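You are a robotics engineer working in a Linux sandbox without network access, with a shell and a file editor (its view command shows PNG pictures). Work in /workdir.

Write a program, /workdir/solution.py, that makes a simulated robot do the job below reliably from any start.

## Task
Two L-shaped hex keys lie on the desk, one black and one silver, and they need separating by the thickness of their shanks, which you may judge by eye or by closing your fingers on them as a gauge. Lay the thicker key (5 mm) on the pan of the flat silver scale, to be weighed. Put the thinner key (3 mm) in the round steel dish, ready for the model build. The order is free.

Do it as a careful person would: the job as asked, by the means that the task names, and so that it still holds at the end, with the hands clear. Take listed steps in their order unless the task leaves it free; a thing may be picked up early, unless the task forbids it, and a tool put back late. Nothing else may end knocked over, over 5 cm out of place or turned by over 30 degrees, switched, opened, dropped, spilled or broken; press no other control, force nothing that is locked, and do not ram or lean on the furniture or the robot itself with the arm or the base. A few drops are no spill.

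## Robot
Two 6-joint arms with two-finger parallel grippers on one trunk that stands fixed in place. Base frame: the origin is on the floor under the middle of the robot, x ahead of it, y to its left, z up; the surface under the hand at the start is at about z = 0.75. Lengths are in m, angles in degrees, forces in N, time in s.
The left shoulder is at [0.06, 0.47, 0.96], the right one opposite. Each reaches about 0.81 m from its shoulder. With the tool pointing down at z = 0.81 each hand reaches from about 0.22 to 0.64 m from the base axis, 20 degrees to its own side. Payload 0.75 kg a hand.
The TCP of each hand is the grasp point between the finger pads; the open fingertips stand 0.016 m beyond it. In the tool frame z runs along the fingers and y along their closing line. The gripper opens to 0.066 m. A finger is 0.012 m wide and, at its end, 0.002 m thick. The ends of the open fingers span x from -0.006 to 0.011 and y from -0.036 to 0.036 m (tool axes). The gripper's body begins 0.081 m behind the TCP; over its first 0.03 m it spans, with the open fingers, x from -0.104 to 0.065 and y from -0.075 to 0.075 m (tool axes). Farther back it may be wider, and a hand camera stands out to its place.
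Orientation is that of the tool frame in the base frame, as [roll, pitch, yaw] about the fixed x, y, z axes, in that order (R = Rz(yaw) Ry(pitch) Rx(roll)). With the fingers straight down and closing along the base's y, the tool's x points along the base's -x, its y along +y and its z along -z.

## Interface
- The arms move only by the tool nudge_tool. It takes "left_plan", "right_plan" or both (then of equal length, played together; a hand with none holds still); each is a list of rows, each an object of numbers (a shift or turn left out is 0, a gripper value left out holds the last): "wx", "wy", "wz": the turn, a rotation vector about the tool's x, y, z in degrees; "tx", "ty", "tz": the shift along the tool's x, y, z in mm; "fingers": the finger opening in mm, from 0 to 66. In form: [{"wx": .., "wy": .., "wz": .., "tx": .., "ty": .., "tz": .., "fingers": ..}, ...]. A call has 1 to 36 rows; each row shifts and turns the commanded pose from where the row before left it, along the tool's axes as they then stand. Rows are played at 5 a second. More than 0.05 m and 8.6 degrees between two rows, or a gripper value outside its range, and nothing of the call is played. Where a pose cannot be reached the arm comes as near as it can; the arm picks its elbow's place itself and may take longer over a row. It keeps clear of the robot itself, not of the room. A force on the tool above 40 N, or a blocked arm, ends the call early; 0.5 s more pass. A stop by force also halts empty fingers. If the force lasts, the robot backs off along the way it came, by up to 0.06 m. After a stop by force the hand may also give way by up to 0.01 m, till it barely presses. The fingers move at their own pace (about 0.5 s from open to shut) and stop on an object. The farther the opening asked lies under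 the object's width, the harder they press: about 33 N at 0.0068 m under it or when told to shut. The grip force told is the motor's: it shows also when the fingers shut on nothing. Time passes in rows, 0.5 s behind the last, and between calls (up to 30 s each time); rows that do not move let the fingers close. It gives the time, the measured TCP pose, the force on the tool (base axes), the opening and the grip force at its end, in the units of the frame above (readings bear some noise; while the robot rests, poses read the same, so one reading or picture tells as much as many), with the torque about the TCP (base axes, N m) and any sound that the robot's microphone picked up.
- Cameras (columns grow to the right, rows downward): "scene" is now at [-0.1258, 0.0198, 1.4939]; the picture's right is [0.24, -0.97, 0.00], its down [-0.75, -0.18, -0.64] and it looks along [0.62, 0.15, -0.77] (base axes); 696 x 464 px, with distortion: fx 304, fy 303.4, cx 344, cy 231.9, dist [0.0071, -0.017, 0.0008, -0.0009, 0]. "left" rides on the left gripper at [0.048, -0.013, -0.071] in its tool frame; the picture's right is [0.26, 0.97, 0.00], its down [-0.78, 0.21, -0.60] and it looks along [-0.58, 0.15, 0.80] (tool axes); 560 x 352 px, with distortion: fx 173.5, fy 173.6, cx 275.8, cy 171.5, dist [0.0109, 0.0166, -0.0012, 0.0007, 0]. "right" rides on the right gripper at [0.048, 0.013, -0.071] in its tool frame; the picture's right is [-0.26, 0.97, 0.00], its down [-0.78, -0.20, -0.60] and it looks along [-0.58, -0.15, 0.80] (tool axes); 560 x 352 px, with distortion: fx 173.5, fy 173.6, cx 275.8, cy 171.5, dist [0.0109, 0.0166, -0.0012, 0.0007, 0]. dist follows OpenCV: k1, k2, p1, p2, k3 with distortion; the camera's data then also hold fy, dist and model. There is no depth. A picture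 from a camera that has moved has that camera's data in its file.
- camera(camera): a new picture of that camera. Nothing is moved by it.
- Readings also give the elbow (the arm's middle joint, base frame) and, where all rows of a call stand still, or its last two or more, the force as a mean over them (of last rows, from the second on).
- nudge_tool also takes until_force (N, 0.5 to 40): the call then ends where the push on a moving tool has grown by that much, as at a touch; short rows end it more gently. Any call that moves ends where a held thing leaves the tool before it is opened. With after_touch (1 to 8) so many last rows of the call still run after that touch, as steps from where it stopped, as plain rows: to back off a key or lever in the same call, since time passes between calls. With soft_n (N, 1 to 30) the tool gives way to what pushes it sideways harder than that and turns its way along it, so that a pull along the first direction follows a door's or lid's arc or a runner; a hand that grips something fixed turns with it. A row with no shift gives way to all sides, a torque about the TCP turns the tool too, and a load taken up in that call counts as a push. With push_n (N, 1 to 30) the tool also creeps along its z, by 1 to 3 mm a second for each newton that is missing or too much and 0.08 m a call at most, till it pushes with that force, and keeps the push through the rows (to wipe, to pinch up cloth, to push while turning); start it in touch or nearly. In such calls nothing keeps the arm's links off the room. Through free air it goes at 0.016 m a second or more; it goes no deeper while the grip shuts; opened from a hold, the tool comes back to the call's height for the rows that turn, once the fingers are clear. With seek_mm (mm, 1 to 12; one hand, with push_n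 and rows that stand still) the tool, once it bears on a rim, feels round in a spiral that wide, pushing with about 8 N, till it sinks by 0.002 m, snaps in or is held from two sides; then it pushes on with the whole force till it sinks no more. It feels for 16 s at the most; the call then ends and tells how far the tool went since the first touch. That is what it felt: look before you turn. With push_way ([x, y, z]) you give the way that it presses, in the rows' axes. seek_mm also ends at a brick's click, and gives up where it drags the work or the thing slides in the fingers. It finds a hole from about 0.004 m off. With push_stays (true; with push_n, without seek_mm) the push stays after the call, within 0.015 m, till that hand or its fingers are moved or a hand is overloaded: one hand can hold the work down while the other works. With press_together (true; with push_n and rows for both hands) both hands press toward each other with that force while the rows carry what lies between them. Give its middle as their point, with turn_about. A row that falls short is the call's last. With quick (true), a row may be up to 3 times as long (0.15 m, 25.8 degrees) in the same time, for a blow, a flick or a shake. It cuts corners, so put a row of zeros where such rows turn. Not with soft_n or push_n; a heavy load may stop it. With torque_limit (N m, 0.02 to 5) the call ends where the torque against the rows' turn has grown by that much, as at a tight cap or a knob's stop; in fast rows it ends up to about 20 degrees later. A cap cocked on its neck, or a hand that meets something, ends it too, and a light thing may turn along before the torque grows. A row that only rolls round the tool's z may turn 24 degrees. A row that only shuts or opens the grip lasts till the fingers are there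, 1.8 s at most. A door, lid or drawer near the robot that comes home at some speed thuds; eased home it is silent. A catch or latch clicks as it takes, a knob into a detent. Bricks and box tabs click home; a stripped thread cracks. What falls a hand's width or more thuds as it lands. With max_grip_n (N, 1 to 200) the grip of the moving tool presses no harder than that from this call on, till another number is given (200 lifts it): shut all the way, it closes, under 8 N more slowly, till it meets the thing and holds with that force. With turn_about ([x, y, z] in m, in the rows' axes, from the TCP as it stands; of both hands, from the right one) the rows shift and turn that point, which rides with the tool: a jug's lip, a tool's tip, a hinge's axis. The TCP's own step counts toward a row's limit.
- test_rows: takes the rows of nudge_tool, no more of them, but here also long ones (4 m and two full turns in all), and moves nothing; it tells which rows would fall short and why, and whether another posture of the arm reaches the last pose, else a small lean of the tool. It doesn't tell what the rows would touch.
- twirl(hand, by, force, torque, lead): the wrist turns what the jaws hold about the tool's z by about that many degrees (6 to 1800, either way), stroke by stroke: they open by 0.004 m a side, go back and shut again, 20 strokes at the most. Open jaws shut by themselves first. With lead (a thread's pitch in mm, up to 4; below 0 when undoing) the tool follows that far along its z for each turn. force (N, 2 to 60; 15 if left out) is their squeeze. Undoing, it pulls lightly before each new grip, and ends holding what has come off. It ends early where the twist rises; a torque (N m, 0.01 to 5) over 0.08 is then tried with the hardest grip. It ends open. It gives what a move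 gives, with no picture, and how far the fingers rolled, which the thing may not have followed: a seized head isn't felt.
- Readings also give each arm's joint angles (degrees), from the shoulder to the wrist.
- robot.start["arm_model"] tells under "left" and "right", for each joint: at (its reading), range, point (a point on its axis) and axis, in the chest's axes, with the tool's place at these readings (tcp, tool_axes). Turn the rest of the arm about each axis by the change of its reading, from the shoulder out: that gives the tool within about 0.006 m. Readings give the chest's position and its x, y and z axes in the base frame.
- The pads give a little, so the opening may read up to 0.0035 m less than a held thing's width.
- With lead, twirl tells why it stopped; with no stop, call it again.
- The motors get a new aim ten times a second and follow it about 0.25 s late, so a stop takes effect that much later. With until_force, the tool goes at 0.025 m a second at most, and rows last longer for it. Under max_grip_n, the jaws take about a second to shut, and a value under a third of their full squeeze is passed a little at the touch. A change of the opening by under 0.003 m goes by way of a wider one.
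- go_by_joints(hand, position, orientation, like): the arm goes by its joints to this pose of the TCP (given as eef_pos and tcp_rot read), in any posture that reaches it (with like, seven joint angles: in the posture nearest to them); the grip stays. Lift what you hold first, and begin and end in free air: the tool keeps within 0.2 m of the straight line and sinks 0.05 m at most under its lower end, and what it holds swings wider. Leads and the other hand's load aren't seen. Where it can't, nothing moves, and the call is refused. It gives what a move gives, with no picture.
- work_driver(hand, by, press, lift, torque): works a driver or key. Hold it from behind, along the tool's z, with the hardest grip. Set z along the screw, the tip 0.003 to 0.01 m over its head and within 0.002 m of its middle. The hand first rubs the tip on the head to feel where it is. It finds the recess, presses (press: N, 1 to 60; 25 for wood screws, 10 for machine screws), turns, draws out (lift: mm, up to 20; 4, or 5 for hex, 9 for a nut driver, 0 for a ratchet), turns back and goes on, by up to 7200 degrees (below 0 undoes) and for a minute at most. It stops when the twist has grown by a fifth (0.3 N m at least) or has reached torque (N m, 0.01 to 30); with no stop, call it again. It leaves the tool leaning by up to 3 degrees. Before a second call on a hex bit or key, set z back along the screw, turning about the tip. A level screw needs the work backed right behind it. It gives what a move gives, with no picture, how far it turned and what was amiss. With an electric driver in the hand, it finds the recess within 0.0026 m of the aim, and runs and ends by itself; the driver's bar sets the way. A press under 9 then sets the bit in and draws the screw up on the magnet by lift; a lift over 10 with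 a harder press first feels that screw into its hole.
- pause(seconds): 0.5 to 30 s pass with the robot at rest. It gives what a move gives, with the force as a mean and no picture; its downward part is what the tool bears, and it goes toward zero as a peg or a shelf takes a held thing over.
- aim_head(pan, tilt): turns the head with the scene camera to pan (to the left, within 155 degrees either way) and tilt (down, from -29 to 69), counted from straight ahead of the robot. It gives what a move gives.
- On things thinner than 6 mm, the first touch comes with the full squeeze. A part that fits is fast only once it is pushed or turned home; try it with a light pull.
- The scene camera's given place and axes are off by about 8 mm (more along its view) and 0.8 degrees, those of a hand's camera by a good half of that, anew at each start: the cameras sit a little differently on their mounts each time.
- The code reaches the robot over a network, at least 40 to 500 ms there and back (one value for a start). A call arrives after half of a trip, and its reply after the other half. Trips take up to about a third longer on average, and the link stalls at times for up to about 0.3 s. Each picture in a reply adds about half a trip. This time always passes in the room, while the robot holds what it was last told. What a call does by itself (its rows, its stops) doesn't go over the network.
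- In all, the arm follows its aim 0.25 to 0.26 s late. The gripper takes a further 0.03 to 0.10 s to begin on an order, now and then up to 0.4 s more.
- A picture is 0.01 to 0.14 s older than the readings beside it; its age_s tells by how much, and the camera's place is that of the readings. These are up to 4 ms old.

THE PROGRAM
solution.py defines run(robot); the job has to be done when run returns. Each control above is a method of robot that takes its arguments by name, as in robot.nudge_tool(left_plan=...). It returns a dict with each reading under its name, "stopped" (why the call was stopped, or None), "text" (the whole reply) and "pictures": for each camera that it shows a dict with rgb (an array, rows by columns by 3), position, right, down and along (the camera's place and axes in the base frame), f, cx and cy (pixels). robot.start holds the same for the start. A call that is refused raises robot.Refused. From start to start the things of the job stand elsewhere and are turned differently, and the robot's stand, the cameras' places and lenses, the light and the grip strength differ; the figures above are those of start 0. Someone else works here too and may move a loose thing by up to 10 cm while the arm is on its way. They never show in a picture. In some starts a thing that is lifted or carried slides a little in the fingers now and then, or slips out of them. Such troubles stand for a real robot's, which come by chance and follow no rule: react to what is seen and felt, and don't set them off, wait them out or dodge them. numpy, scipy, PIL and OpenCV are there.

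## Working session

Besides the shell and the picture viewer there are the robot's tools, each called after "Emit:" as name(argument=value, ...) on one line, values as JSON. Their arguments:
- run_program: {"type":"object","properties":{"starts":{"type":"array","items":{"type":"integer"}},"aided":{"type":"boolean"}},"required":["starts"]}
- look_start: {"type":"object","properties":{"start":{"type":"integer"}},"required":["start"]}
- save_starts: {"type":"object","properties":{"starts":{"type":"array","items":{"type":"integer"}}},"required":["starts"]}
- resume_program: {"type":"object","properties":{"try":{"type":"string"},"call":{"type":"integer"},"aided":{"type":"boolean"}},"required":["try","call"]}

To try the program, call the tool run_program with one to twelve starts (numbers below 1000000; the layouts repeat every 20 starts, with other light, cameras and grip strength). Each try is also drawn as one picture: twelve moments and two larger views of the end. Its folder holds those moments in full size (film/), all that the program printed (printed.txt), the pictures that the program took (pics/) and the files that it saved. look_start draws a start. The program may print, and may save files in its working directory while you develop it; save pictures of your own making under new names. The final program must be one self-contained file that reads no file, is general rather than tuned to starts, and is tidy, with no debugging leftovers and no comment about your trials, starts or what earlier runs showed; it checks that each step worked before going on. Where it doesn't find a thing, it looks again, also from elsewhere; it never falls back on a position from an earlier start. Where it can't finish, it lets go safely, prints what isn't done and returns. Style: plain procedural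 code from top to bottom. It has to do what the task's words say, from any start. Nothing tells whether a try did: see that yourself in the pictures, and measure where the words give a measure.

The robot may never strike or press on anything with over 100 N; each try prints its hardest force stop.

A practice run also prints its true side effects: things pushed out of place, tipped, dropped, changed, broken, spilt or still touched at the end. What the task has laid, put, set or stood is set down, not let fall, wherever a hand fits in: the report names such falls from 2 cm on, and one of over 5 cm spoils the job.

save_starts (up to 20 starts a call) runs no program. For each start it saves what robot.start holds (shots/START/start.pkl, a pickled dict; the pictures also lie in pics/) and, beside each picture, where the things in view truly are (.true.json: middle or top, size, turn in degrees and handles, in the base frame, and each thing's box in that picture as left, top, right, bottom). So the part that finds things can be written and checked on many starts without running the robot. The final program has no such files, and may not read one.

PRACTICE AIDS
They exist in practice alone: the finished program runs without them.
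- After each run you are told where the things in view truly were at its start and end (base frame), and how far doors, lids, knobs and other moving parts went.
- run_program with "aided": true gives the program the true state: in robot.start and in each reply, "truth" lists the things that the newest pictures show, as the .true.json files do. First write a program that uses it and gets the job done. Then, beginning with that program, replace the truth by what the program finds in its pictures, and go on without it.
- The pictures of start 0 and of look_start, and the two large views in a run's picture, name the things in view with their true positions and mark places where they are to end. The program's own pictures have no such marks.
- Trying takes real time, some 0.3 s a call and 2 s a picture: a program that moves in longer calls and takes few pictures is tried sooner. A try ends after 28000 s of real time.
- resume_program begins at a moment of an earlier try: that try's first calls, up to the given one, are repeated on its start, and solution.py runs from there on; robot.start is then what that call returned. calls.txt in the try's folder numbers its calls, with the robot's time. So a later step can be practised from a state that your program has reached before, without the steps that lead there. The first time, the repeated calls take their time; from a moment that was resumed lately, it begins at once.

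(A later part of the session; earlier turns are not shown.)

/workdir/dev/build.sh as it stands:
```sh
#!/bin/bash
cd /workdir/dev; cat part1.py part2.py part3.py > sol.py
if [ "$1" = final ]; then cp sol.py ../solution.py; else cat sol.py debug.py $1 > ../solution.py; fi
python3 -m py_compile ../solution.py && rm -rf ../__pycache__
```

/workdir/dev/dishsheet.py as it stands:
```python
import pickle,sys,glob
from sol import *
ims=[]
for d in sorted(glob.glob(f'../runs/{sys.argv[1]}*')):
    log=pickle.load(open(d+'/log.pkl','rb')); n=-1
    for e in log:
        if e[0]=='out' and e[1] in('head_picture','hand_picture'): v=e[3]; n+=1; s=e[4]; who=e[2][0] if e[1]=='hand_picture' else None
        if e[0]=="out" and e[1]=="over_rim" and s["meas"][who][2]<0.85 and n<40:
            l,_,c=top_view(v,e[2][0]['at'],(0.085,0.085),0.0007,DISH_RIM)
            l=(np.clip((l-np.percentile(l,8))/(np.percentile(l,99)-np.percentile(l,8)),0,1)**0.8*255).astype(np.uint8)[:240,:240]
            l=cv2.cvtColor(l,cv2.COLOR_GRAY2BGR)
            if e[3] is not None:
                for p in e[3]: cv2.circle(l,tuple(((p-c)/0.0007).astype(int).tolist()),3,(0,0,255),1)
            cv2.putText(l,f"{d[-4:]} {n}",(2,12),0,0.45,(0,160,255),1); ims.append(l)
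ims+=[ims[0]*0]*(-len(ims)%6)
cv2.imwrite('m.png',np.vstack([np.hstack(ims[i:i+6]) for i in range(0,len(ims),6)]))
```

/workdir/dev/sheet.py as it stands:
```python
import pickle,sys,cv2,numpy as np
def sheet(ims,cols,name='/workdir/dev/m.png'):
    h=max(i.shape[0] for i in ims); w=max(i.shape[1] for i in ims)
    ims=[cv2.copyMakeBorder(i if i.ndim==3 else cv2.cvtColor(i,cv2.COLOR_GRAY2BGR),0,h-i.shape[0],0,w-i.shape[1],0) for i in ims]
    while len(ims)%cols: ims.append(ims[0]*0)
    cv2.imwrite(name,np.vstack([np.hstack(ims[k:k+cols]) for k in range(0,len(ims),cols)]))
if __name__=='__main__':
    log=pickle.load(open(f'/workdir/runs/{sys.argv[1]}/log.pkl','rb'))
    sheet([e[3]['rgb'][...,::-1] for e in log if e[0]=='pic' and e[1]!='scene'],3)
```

Emit:
run_program(starts=[2300,2303,2306,2315,2317,2312])

```text
start 2300: the program ran to its end; ended at 92 s after 65 calls; force stops 0; side effects: none; picture: runs/040_start2300/film.png
truly, at the start (base frame, m): 5 mm black hex key middle [0.356, 0.022, 0.752], turned -27.0 degrees; parts scale pan top [0.608, 0.12, 0.768], turned -90.0 degrees; 3 mm silver hex key middle [0.486, -0.108, 0.751], turned -175.0 degrees; steel parts dish middle [0.584, -0.245, 0.76], turned -78.0 degrees; parts scale tare button middle [0.504, 0.065, 0.769], slid to -0.0 (shut 0.0, open 0.002); parts scale middle [0.59, 0.12, 0.759], turned -90.0 degrees
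truly, at the end (base frame, m): 5 mm black hex key middle [0.356, 0.022, 0.752], turned -27.0 degrees; parts scale pan top [0.608, 0.12, 0.768], turned -90.0 degrees; 3 mm silver hex key middle [0.598, -0.23, 0.765], turned 57.0 degrees; steel parts dish middle [0.584, -0.246, 0.76], turned -78.0 degrees; steel washer middle [0.575, -0.221, 0.755], turned -38.0 degrees; steel washer middle [0.597, -0.221, 0.755], turned -78.0 degrees; drive shaft middle [0.678, -0.34, 0.753], turned -94.0 degrees; wheel nut middle [0.615, -0.415, 0.78], turned -70.0 degrees; hub carrier middle [0.618, -0.414, 0.766], turned -70.0 degrees; wheel nut middle [0.615, -0.46, 0.78], turned -120.0 degrees; hub carrier middle [0.617, -0.462, 0.766], turned -120.0 degrees; model rear wing middle [0.79, -0.35, 0.781], turned -6.0 degrees; gearbox cover middle [0.788, -0.132, 0.761], turned 176.0 degrees; tester switch middle [0.69, -0.49, 0.78], slid to 0.0 (shut 0.0, open 0.01); model shock absorber middle [0.617, -0.515, 0.757], turned -90.0 degrees; shock absorber rod middle [0.642, -0.515, 0.757], slid to -0.0 (shut 0.0, open 0.011)
truly, parts that move: parts scale tare button slides from 0 (shut) to 2 (open) mm: -0 at the start, -0 to -0 on the way, -0 at the end; tester knob turns from 0 (shut) to 135 (open) degrees: 45 at the start, 45 to 45 on the way, 45 at the end; tester switch slides from 0 (shut) to 10 (open) mm: 0 at the start, 0 to 0 on the way, 0 at the end; shock absorber rod slides from 0 (shut) to 11 (open) mm: -0 at the start, -0 to -0 on the way, -0 at the end; right suspension arm turns from 0 (shut) to 22 (open) degrees: -0 at the start, -0 to -0 on the way, -0 at the end
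Holding the thin key; the fingers read 2.1 mm.
HARNESS drop out -21 side 139 heading -47 t=47.9
The thin key leans over the rim of the dish; pushing it in.
HARNESS done

start 2303: the program ran to its end; ended at 73 s after 54 calls; force stops 0; side effects: none; picture: runs/040_start2303/film.png
truly, at the start (base frame, m): 5 mm black hex key middle [0.37, -0.019, 0.752], turned 147.0 degrees; parts scale pan top [0.558, 0.12, 0.768], turned -90.0 degrees; 3 mm silver hex key middle [0.384, -0.189, 0.751], turned -161.0 degrees; steel parts dish middle [0.537, -0.137, 0.76], turned -121.0 degrees; parts scale tare button middle [0.454, 0.065, 0.769], slid to -0.0 (shut 0.0, open 0.002); parts scale middle [0.54, 0.12, 0.759], turned -90.0 degrees; hub carrier middle [0.568, -0.414, 0.766], turned -70.0 degrees; drive shaft middle [0.628, -0.34, 0.753], turned -94.0 degrees; small screwdriver middle [0.636, 0.364, 0.758], turned 7.0 degrees; drive shaft middle [0.65, -0.34, 0.753], turned -84.0 degrees; hub carrier middle [0.567, -0.462, 0.766], turned -120.0 degrees
truly, at the end (base frame, m): 5 mm black hex key middle [0.37, -0.019, 0.752], turned 147.0 degrees; parts scale pan top [0.558, 0.12, 0.768], turned -90.0 degrees; 3 mm silver hex key middle [0.539, -0.136, 0.755], turned -72.0 degrees; steel parts dish middle [0.537, -0.129, 0.76], turned -122.0 degrees; steel washer middle [0.548, -0.105, 0.755], turned -82.0 degrees; steel washer middle [0.564, -0.12, 0.755], turned -122.0 degrees; parts scale tare button middle [0.454, 0.065, 0.769], slid to -0.0 (shut 0.0, open 0.002); gearbox cover middle [0.738, -0.132, 0.761], turned 176.0 degrees; drive shaft middle [0.628, -0.34, 0.753], turned -94.0 degrees; drive shaft middle [0.65, -0.34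, 0.753], turned -84.0 degrees; parts scale middle [0.54, 0.12, 0.759], turned -90.0 degrees; hub carrier middle [0.568, -0.414, 0.766], turned -70.0 degrees; model rear wing middle [0.74, -0.35, 0.781], turned -6.0 degrees; hub carrier middle [0.567, -0.462, 0.766], turned -120.0 degrees; right suspension arm middle [0.842, 0.069, 0.779], turned to -0.0 degrees (shut 0.0, open 22.0); model car chassis middle [0.893, -0.121, 0.766], turned -179.0 degrees
truly, parts that move: parts scale tare button slides from 0 (shut) to 2 (open) mm: -0 at the start, -0 to -0 on the way, -0 at the end; tester knob turns from 0 (shut) to 135 (open) degrees: 45 at the start, 45 to 45 on the way, 45 at the end; shock absorber rod slides from 0 (shut) to 11 (open) mm: -0 at the start, -0 to -0 on the way, -0 at the end; tester switch slides from 0 (shut) to 10 (open) mm: 0 at the start, 0 to 0 on the way, 0 at the end; right suspension arm turns from 0 (shut) to 22 (open) degrees: -0 at the start, -0 to -0 on the way, -0 at the end
Holding the thin key; the fingers read 2.0 mm.
HARNESS drop out -11 side 272 heading 98 t=37.7
The thin key leans over the rim of the dish; pushing it in.
HARNESS done

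start 2306: the program ran to its end; ended at 87 s after 68 calls; force stops 0; side effects: none; picture: runs/040_start2306/film.png
truly, at the start (base frame, m): 5 mm black hex key middle [0.33, -0.026, 0.752], turned -99.0 degrees; parts scale pan top [0.508, 0.07, 0.768], turned -90.0 degrees; 3 mm silver hex key middle [0.376, -0.181, 0.751], turned 71.0 degrees; steel parts dish middle [0.504, -0.169, 0.76], turned -109.0 degrees; parts scale tare button middle [0.404, 0.015, 0.769], slid to -0.0 (shut 0.0, open 0.002); parts scale middle [0.49, 0.07, 0.759], turned -90.0 degrees; hub carrier middle [0.518, -0.464, 0.766], turned -70.0 degrees; drive shaft middle [0.578, -0.39, 0.753], turned -94.0 degrees; drive shaft middle [0.6, -0.39, 0.753], turned -84.0 degrees; hub carrier middle [0.517, -0.512, 0.766], turned -120.0 degrees; small screwdriver middle [0.585, 0.314, 0.758], turned 7.0 degrees; model shock absorber middle [0.516, -0.565, 0.757], turned -90.0 degrees; model rear wing middle [0.69, -0.4, 0.781], turned -6.0 degrees; gearbox cover middle [0.688, -0.182, 0.761], turned 176.0 degrees; tester knob middle [0.62, -0.545, 0.782], turned to 45.0 degrees (shut 0.0, open 135.0); model shock absorber middle [0.516, -0.6, 0.757], turned -90.0 degrees
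truly, at the end (base frame, m): 5 mm black hex key middle [0.33, -0.026, 0.752], turned -99.0 degrees; parts scale pan top [0.508, 0.07, 0.768], turned -90.0 degrees; 3 mm silver hex key middle [0.511, -0.178, 0.756], turned -108.0 degrees; steel parts dish middle [0.505, -0.165, 0.76], turned -109.0 degrees; steel washer middle [0.511, -0.14, 0.755], turned -69.0 degrees; steel washer middle [0.531, -0.146, 0.755], turned -116.0 degrees; gearbox cover middle [0.688, -0.182, 0.761], turned 176.0 degrees; parts scale tare button middle [0.404, 0.015, 0.769], slid to -0.0 (shut 0.0, open 0.002); drive shaft middle [0.578, -0.39, 0.753], turned -94.0 degrees; drive shaft middle [0.6, -0.39, 0.753], turned -84.0 degrees; parts scale middle [0.49, 0.07, 0.759], turned -90.0 degrees; model rear wing middle [0.69, -0.4, 0.781], turned -6.0 degrees; hub carrier middle [0.518, -0.464, 0.766], turned -70.0 degrees; right suspension arm middle [0.792, 0.019, 0.779], turned to -0.0 degrees (shut 0.0, open 22.0); hub carrier middle [0.517, -0.512, 0.766], turned -120.0 degrees; model car chassis middle [0.843, -0.171, 0.766], turned -179.0 degrees
truly, parts that move: parts scale tare button slides from 0 (shut) to 2 (open) mm: -0 at the start, -0 to -0 on the way, -0 at the end; tester knob turns from 0 (shut) to 135 (open) degrees: 45 at the start, 45 to 45 on the way, 45 at the end; shock absorber rod slides from 0 (shut) to 11 (open) mm: -0 at the start, -0 to -0 on the way, -0 at the end; tester switch slides from 0 (shut) to 10 (open) mm: 0 at the start, 0 to 0 on the way, 0 at the end; right suspension arm turns from 0 (shut) to 22 (open) degrees: -0 at the start, -0 to -0 on the way, -0 at the end
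Holding the thin key; the fingers read 2.0 mm.
HARNESS drop out -18 side 247 heading -103 t=46.5
The thin key leans over the rim of the dish; pushing it in.
HARNESS done

start 2315: the program ran to its end; ended at 62 s after 42 calls; force stops 0; side effects: none; picture: runs/040_start2315/film.png
truly, at the start (base frame, m): 5 mm black hex key middle [0.272, 0.199, 0.752], turned 156.0 degrees; parts scale pan top [0.508, 0.12, 0.768], turned -90.0 degrees; 3 mm silver hex key middle [0.451, -0.082, 0.751], turned -60.0 degrees; steel parts dish middle [0.551, -0.129, 0.76], turned -111.0 degrees; parts scale tare button middle [0.404, 0.065, 0.769], slid to -0.0 (shut 0.0, open 0.002); parts scale middle [0.49, 0.12, 0.759], turned -90.0 degrees; small screwdriver middle [0.585, 0.364, 0.758], turned 7.0 degrees; thread lock tube middle [0.679, 0.288, 0.756], turned 39.0 degrees; steel washer middle [0.557, -0.104, 0.755], turned -71.0 degrees; steel washer middle [0.576, -0.115, 0.755], turned -111.0 degrees
truly, at the end (base frame, m): 5 mm black hex key middle [0.272, 0.199, 0.752], turned 156.0 degrees; parts scale pan top [0.508, 0.12, 0.768], turned -90.0 degrees; 3 mm silver hex key middle [0.521, -0.126, 0.766], turned 142.0 degrees; steel parts dish middle [0.551, -0.129, 0.76], turned -111.0 degrees; steel washer middle [0.576, -0.115, 0.755], turned -111.0 degrees; steel washer middle [0.557, -0.104, 0.755], turned -71.0 degrees; gearbox cover middle [0.688, -0.132, 0.761], turned 176.0 degrees; drive shaft middle [0.578, -0.34, 0.753], turned -94.0 degrees; drive shaft middle [0.6, -0.34, 0.753], turned -84.0 degrees; model rear wing middle [0.69, -0.35, 0.781], turned -6.0 degrees; parts scale tare button middle [0.404, 0.065, 0.769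], slid to -0.0 (shut 0.0, open 0.002); hub carrier middle [0.518, -0.414, 0.766], turned -70.0 degrees; parts scale middle [0.49, 0.12, 0.759], turned -90.0 degrees; hub carrier middle [0.517, -0.461, 0.766], turned -120.0 degrees; model car chassis middle [0.843, -0.121, 0.766], turned -179.0 degrees; right suspension arm middle [0.792, 0.069, 0.779], turned to -0.0 degrees (shut 0.0, open 22.0)
truly, parts that move: parts scale tare button slides from 0 (shut) to 2 (open) mm: -0 at the start, -0 to -0 on the way, -0 at the end; shock absorber rod slides from 0 (shut) to 11 (open) mm: -0 at the start, -0 to -0 on the way, -0 at the end; tester switch slides from 0 (shut) to 10 (open) mm: 0 at the start, 0 to 0 on the way, 0 at the end; tester knob turns from 0 (shut) to 135 (open) degrees: 45 at the start, 45 to 45 on the way, 45 at the end; right suspension arm turns from 0 (shut) to 22 (open) degrees: -0 at the start, -0 to -0 on the way, -0 at the end
Holding the thin key; the fingers read 2.2 mm.
HARNESS drop out -12 side 176 heading -4 t=49.1
HARNESS done

start 2317: the program ran to its end; ended at 95 s after 54 calls; force stops 0; side effects: none; picture: runs/040_start2317/film.png
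truly, at the start (base frame, m): 5 mm black hex key middle [0.327, 0.079, 0.752], turned -86.0 degrees; parts scale pan top [0.558, 0.12, 0.768], turned -90.0 degrees; 3 mm silver hex key middle [0.418, -0.201, 0.751], turned -108.0 degrees; steel parts dish middle [0.505, -0.129, 0.76], turned -74.0 degrees; steel washer middle [0.495, -0.105, 0.755], turned -34.0 degrees; parts scale tare button middle [0.454, 0.065, 0.769], slid to -0.0 (shut 0.0, open 0.002); drive shaft middle [0.628, -0.34, 0.753], turned -94.0 degrees; hub carrier middle [0.568, -0.414, 0.766], turned -70.0 degrees; parts scale middle [0.54, 0.12, 0.759], turned -90.0 degrees; drive shaft middle [0.65, -0.34, 0.753], turned -84.0 degrees; hub carrier middle [0.567, -0.462, 0.766], turned -120.0 degrees; gearbox cover middle [0.738, -0.132, 0.761], turned 176.0 degrees
truly, at the end (base frame, m): 5 mm black hex key middle [0.327, 0.079, 0.752], turned -86.0 degrees; parts scale pan top [0.558, 0.12, 0.768], turned -90.0 degrees; 3 mm silver hex key middle [0.519, -0.112, 0.765], turned 130.0 degrees; steel parts dish middle [0.511, -0.141, 0.76], turned -76.0 degrees; steel washer middle [0.502, -0.116, 0.755], turned -36.0 degrees; steel washer middle [0.523, -0.115, 0.755], turned -76.0 degrees; parts scale tare button middle [0.454, 0.065, 0.769], slid to -0.0 (shut 0.0, open 0.002); gearbox cover middle [0.738, -0.132, 0.761], turned 176.0 degrees; drive shaft middle [0.628, -0.34, 0.753], turned -94.0 degrees; drive shaft middle [0.65, -0.34, 0.753], turned -84.0 degrees; parts scale middle [0.54, 0.12, 0.759], turned -90.0 degrees; hub carrier middle [0.568, -0.414, 0.766], turned -70.0 degrees; model rear wing middle [0.74, -0.35, 0.781], turned -6.0 degrees; hub carrier middle [0.567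, -0.462, 0.766], turned -120.0 degrees; model shock absorber middle [0.567, -0.515, 0.757], turned -90.0 degrees; small screwdriver middle [0.636, 0.364, 0.758], turned 7.0 degrees
truly, parts that move: parts scale tare button slides from 0 (shut) to 2 (open) mm: -0 at the start, -0 to -0 on the way, -0 at the end; tester knob turns from 0 (shut) to 135 (open) degrees: 45 at the start, 45 to 45 on the way, 45 at the end; right suspension arm turns from 0 (shut) to 22 (open) degrees: -0 at the start, -0 to -0 on the way, -0 at the end
Holding the thin key; the fingers read 2.0 mm.
HARNESS drop out -13 side 138 heading -69 t=52.8
The thin key leans over the rim of the dish; pushing it in.
HARNESS done

start 2312: the program ran to its end; ended at 69 s after 51 calls; force stops 0; side effects: none; picture: runs/040_start2312/film.png
truly, at the start (base frame, m): 5 mm black hex key middle [0.351, 0.061, 0.752], turned -172.0 degrees; parts scale pan top [0.558, 0.12, 0.768], turned -90.0 degrees; 3 mm silver hex key middle [0.417, -0.22, 0.751], turned -114.0 degrees; steel parts dish middle [0.523, -0.139, 0.76], turned 117.0 degrees; parts scale tare button middle [0.454, 0.065, 0.769], slid to -0.0 (shut 0.0, open 0.002); parts scale middle [0.54, 0.12, 0.759], turned -90.0 degrees
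truly, at the end (base frame, m): 5 mm black hex key middle [0.351, 0.061, 0.752], turned -172.0 degrees; parts scale pan top [0.558, 0.12, 0.768], turned -90.0 degrees; 3 mm silver hex key middle [0.516, -0.134, 0.755], turned 159.0 degrees; steel parts dish middle [0.524, -0.14, 0.76], turned 117.0 degrees; steel washer middle [0.518, -0.167, 0.755], turned 117.0 degrees; steel washer middle [0.539, -0.161, 0.755], turned 157.0 degrees; parts scale tare button middle [0.454, 0.065, 0.769], slid to -0.0 (shut 0.0, open 0.002); gearbox cover middle [0.738, -0.132, 0.761], turned 176.0 degrees; drive shaft middle [0.628, -0.34, 0.753], turned -94.0 degrees; drive shaft middle [0.65, -0.34, 0.753], turned -84.0 degrees; hub carrier middle [0.568, -0.414, 0.766], turned -70.0 degrees; parts scale middle [0.54, 0.12, 0.759], turned -90.0 degrees; model rear wing middle [0.74, -0.35, 0.781], turned -6.0 degrees; hub carrier middle [0.567, -0.462, 0.766], turned -120.0 degrees; model shock absorber middle [0.567, -0.515, 0.757], turned -90.0 degrees; servo tester middle [0.681, -0.495, 0.763], turned -90.0 degrees
truly, parts that move: parts scale tare button slides from 0 (shut) to 2 (open) mm: -0 at the start, -0 to -0 on the way, -0 at the end; tester knob turns from 0 (shut) to 135 (open) degrees: 45 at the start, 45 to 45 on the way, 45 at the end; right suspension arm turns from 0 (shut) to 22 (open) degrees: -0 at the start, -0 to -0 on the way, -0 at the end; shock absorber rod slides from 0 (shut) to 11 (open) mm: -0 at the start, -0 to -0 on the way, -0 at the end
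Holding the thin key; the fingers read 2.0 mm.
HARNESS drop out -17 side 169 heading -0 t=37.1
The thin key leans over the rim of the dish; pushing it in.
HARNESS done
```

```bash
cd /workdir/dev && python3 dishsheet.py 040 && python3 show.py 040_start2315 1 - 50 90 2>&1 | cut -c1-220 | head -20
```

```text
  pic5 deliver head | dish 0.31 (552,-137) 88
  pic6 deliver right [ 525.1 -153.1  887.7   33.8] | dish 0.49 (555,-144) 95
  over_rim None
  pic7 in_dish right [ 542.  -149.9  820.9   33.5] | dish 0.47 (553,-139) 16
  over_rim None
  line 0.0628
deliver thin True t=61.2
```

View /workdir/dev/m.png

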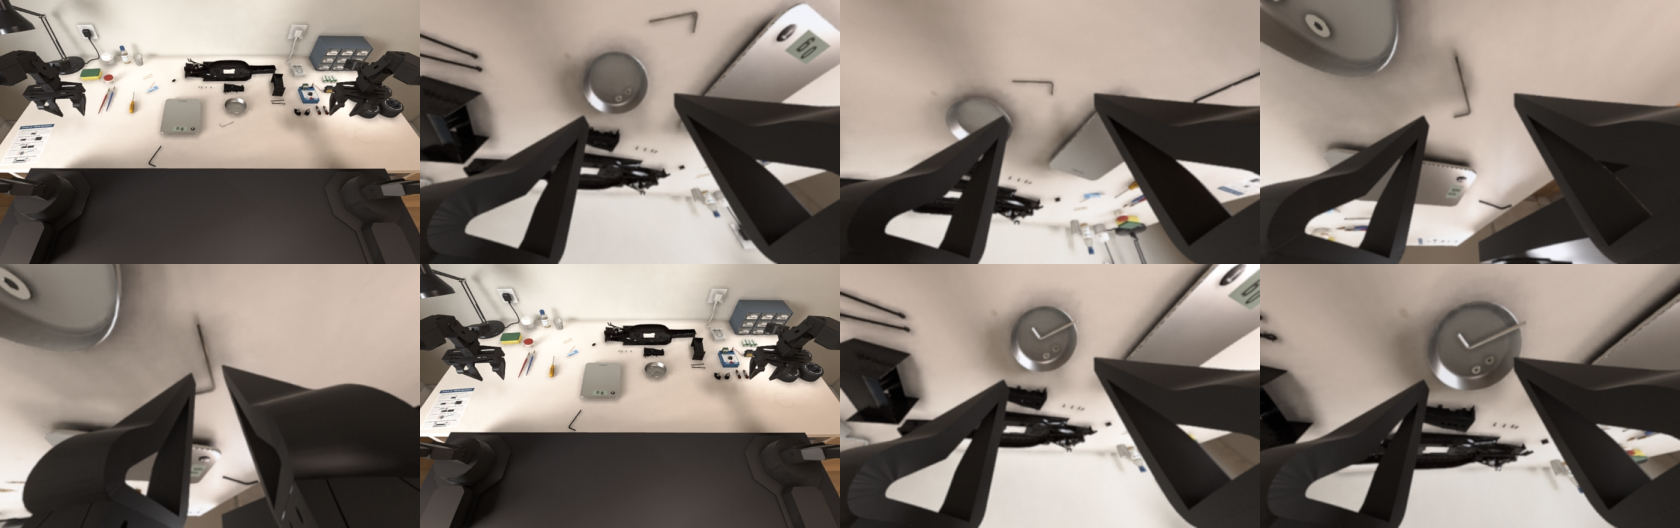

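```bash
cd /workdir/dev && python3 dishsheet.py 040
```

```text
(no output)
```

View /workdir/dev/m.png

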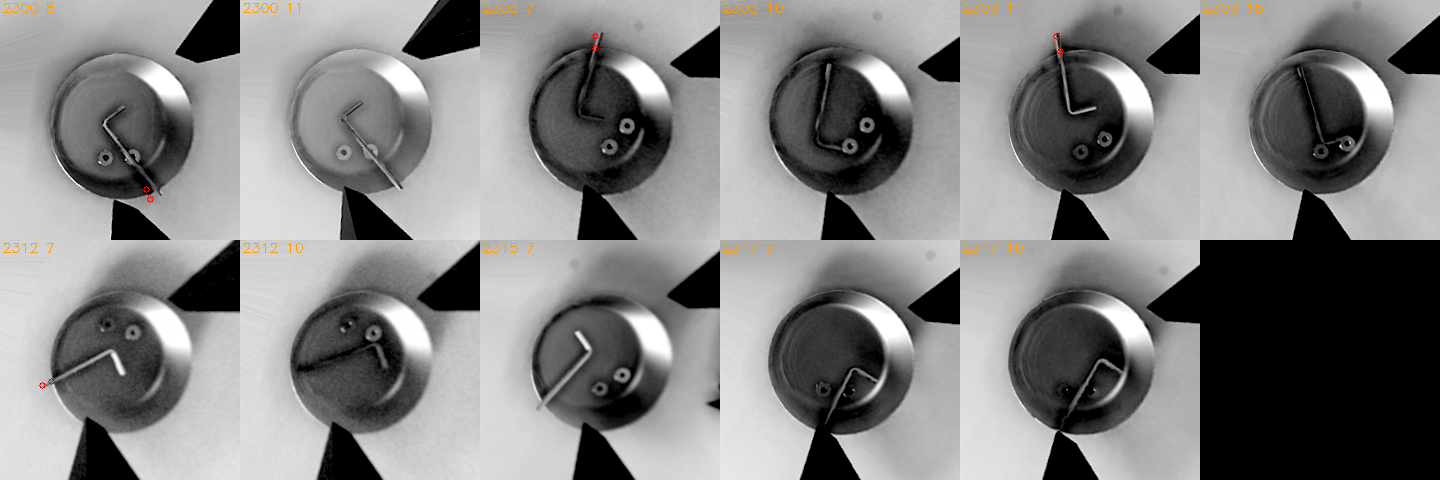

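```bash
cd /workdir/dev && cp part1.py part1_v9.py && cp part2.py part2_v9.py && cp part3.py part3_v9.py && ./build.sh final && cd .. && (python3 -m pyflakes solution.py 2>&1 | head; awk 'length>120{print FILENAME": "FNR": "length}' solution.py; wc -l solution.py; grep -n -i -E "pickle|open\(|harness|truth|debug|trial|earlier run" solution.py; python3 - <<'E'
import ast,re
src=open('/workdir/solution.py').read()
t=ast.parse(src)
names=[n.name for n in t.body if isinstance(n,ast.FunctionDef)]+[x.id for n in t.body if isinstance(n,ast.Assign) for tg in n.targets for x in ast.walk(tg) if isinstance(x,ast.Name)]
print([n for n in names if len(re.findall(r'\b'+n+r'\b',src))<2])
E
) ; sed -n '/^def in_dish/,/^# ---/p;/^def push_in/,$p' solution.py
```

```text
python3.13: No module named pyflakes
solution.py: 960: 121
1053 solution.py
[]
def in_dish(robot, state, hand, view, dish):
    """Whether the thin key lies in the dish, and the piece that sticks out if it leans over the rim instead.

    Steel on steel is faint, so the hand looks from close by, and if need be from a second side."""
    stub = over_rim(view, dish)
    for turn in (0, 70):
        view = look_from(robot, state, hand, dish, 0.05, turn)
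        dish = spot(view, dish, 0.03) or dish
        nearer = over_rim(view, dish)
        if nearer is not None or stub is not None:
            return False, stub if nearer is None else nearer
        if line_in_dish(view, dish) > LINE:
            return True, None
    return False, None


# ---------------------------------------------------------------- handling
def push_in(robot, state, hand, stub):
    """Slides a key that leans out of the dish inside, with the back of the shut fingers: up to the rim, then over it."""
    outward = direction(*stub)
    rim = {"kind": "thin", "points": stub[0] + np.outer([0, 1], unit(outward + 90)), "hold": (0, 0), "height": DISH_RIM}
    pose, scale = grip_pose(hand, rim, measured(state, hand)[3])[0], state["places"].get("scale")
    start = distance(*stub) + 0.025
    if pose is None or (scale and outside(scale, pose[None, :2] + start * unit(outward))[0] < ROOM):
        return
    for out, up in ((start, 0.045), (start, 0.02), (start, -0.005), (0.006, -0.005), (-0.016, 0.01)):
        station = pose + [*(out * unit(outward)), up, 0, 0, 0]
        go(robot, state, hand, station, SHUT, tolerance=0.003, step=0.03 if out == start else 0.004)


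# ---------------------------------------------------------------- the job

def shifted(place, offset):
    """A place that the head saw, moved by this offset."""
    return dict(place, at=place["at"] + offset) if place and place["far"] else place


def deliver(robot, state, kind):
    """True if the key lies on its place. If not, one go at taking it there, or to where that can be done from."""
    overview = look_over(robot, state, *HEAD_VIEWS[0])
    place, view, layer, first_seen = locate(robot, state, PLACE[kind], overview)
    if place is None:
        return False
    state["places"][place["kind"]] = first_seen
    laid, stub = False, None
    if kind in state["left_at"] and place["kind"] == "scale":
        laid = on_scale(view, kind, place)
    elif kind in state["left_at"]:
        laid, stub = in_dish(robot, state, layer, view, place)
    if stub is not None and state["pushes"] < PUSHES:
        print("The thin key leans over the rim of the dish; pushing it in.")
        state["pushes"] += 1
        push_in(robot, state, layer, stub)
    if laid or stub is not None:
        return laid

    key, _, hand, first_seen = locate(robot, state, kind, overview, layer)
    if key is None:
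        return False
    if within(place, key):
        return True
    if hand == layer and picking_hand(key, layer) != layer:
        hand = other(layer)
        key = spot(look_from(robot, state, hand, key, 0.12), key) or key
    state["tried"].append(grip_line(key)[0])
    key, grip = line_up(robot, state, hand, key)
    if key is None:
        return False

    # Head and hand place the key a little differently; the same then holds for a place that the head saw.
    difference = key["at"] - first_seen["at"] if first_seen["far"] else np.zeros(2)
    offset = np.clip(difference, -0.04, 0.04)
    state["head_offset"] = state["head_offset"] + offset
    state["places"] = {name: shifted(seen, offset) for name, seen in state["places"].items()}
    if np.any(offset != difference):
        print(f"The {NAME[kind]} may have been moved; looking again.")
        return False

    place = shifted(place, offset)
    if hand != layer or lay_pose(hand, key, grip, place)[0] is None:
        place = shifted(free_spot(overview, hand), offset)
    if place and lay_pose(hand, key, grip, place)[0] is not None:
        transfer(robot, state, hand, key, grip, place)
    return False


def run(robot):
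    state = {
        "reading": robot.start,
        "lags": {hand: {"up": 1.6, "down": -0.4} for hand in SHOULDER},     # of each shoulder, in degrees
        "mount": {hand: (np.zeros(3), 0.3) for hand in SHOULDER},           # each hand camera's error, and its fit
        "head_offset": np.zeros(2),
        "places": {},           # the scale and the dish as last seen
        "left_at": {},          # where a hand last let go of each key, or lost it
        "tried": [],            # holds that have not led to a grip
        "pushes": 0,
    }
    state["aim"] = {hand: measured(state, hand) for hand in SHOULDER}
    done, in_a_row = dict.fromkeys(THICKNESS, False), 0
    try:
        for kind in ROUNDS * list(THICKNESS):
            done[kind] = deliver(robot, state, kind)
            in_a_row = in_a_row + 1 if done[kind] else 0
            if in_a_row == len(done):
                break
    except robot.Refused as refusal:
        print(f"The robot refused a call: {refusal}")
    for hand in SHOULDER:
        put_away(robot, state, hand)
        park(robot, state, hand)
    for kind in THICKNESS:
        print(f"{'Done' if done[kind] else 'Not done'}: the {NAME[kind]} to the {NAME[PLACE[kind]]}.")
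```

```bash
cd /workdir/dev && python3 - <<'E'
p=open('part3.py').read()
p=p.replace('''"""Slides a key that leans out of the dish inside, with the back of the shut fingers: up to the rim, then over it."""''','''"""Slides a key that leans out back into the dish: the shut fingers go up to the rim, then rise over it."""''')
p=p.replace('''        "pushes": 0,
''','''        "pushes": 0,            # given so far to a key that leans out of the dish
''')
open('part3.py','w').write(p)
E
./build.sh final && cp ../solution.py final_v2.py && awk 'length>120' ../solution.py | wc -l && md5sum ../solution.py
```

```text
0
71c18b8172da17c34f4827886aac1f8d  ../solution.py
```

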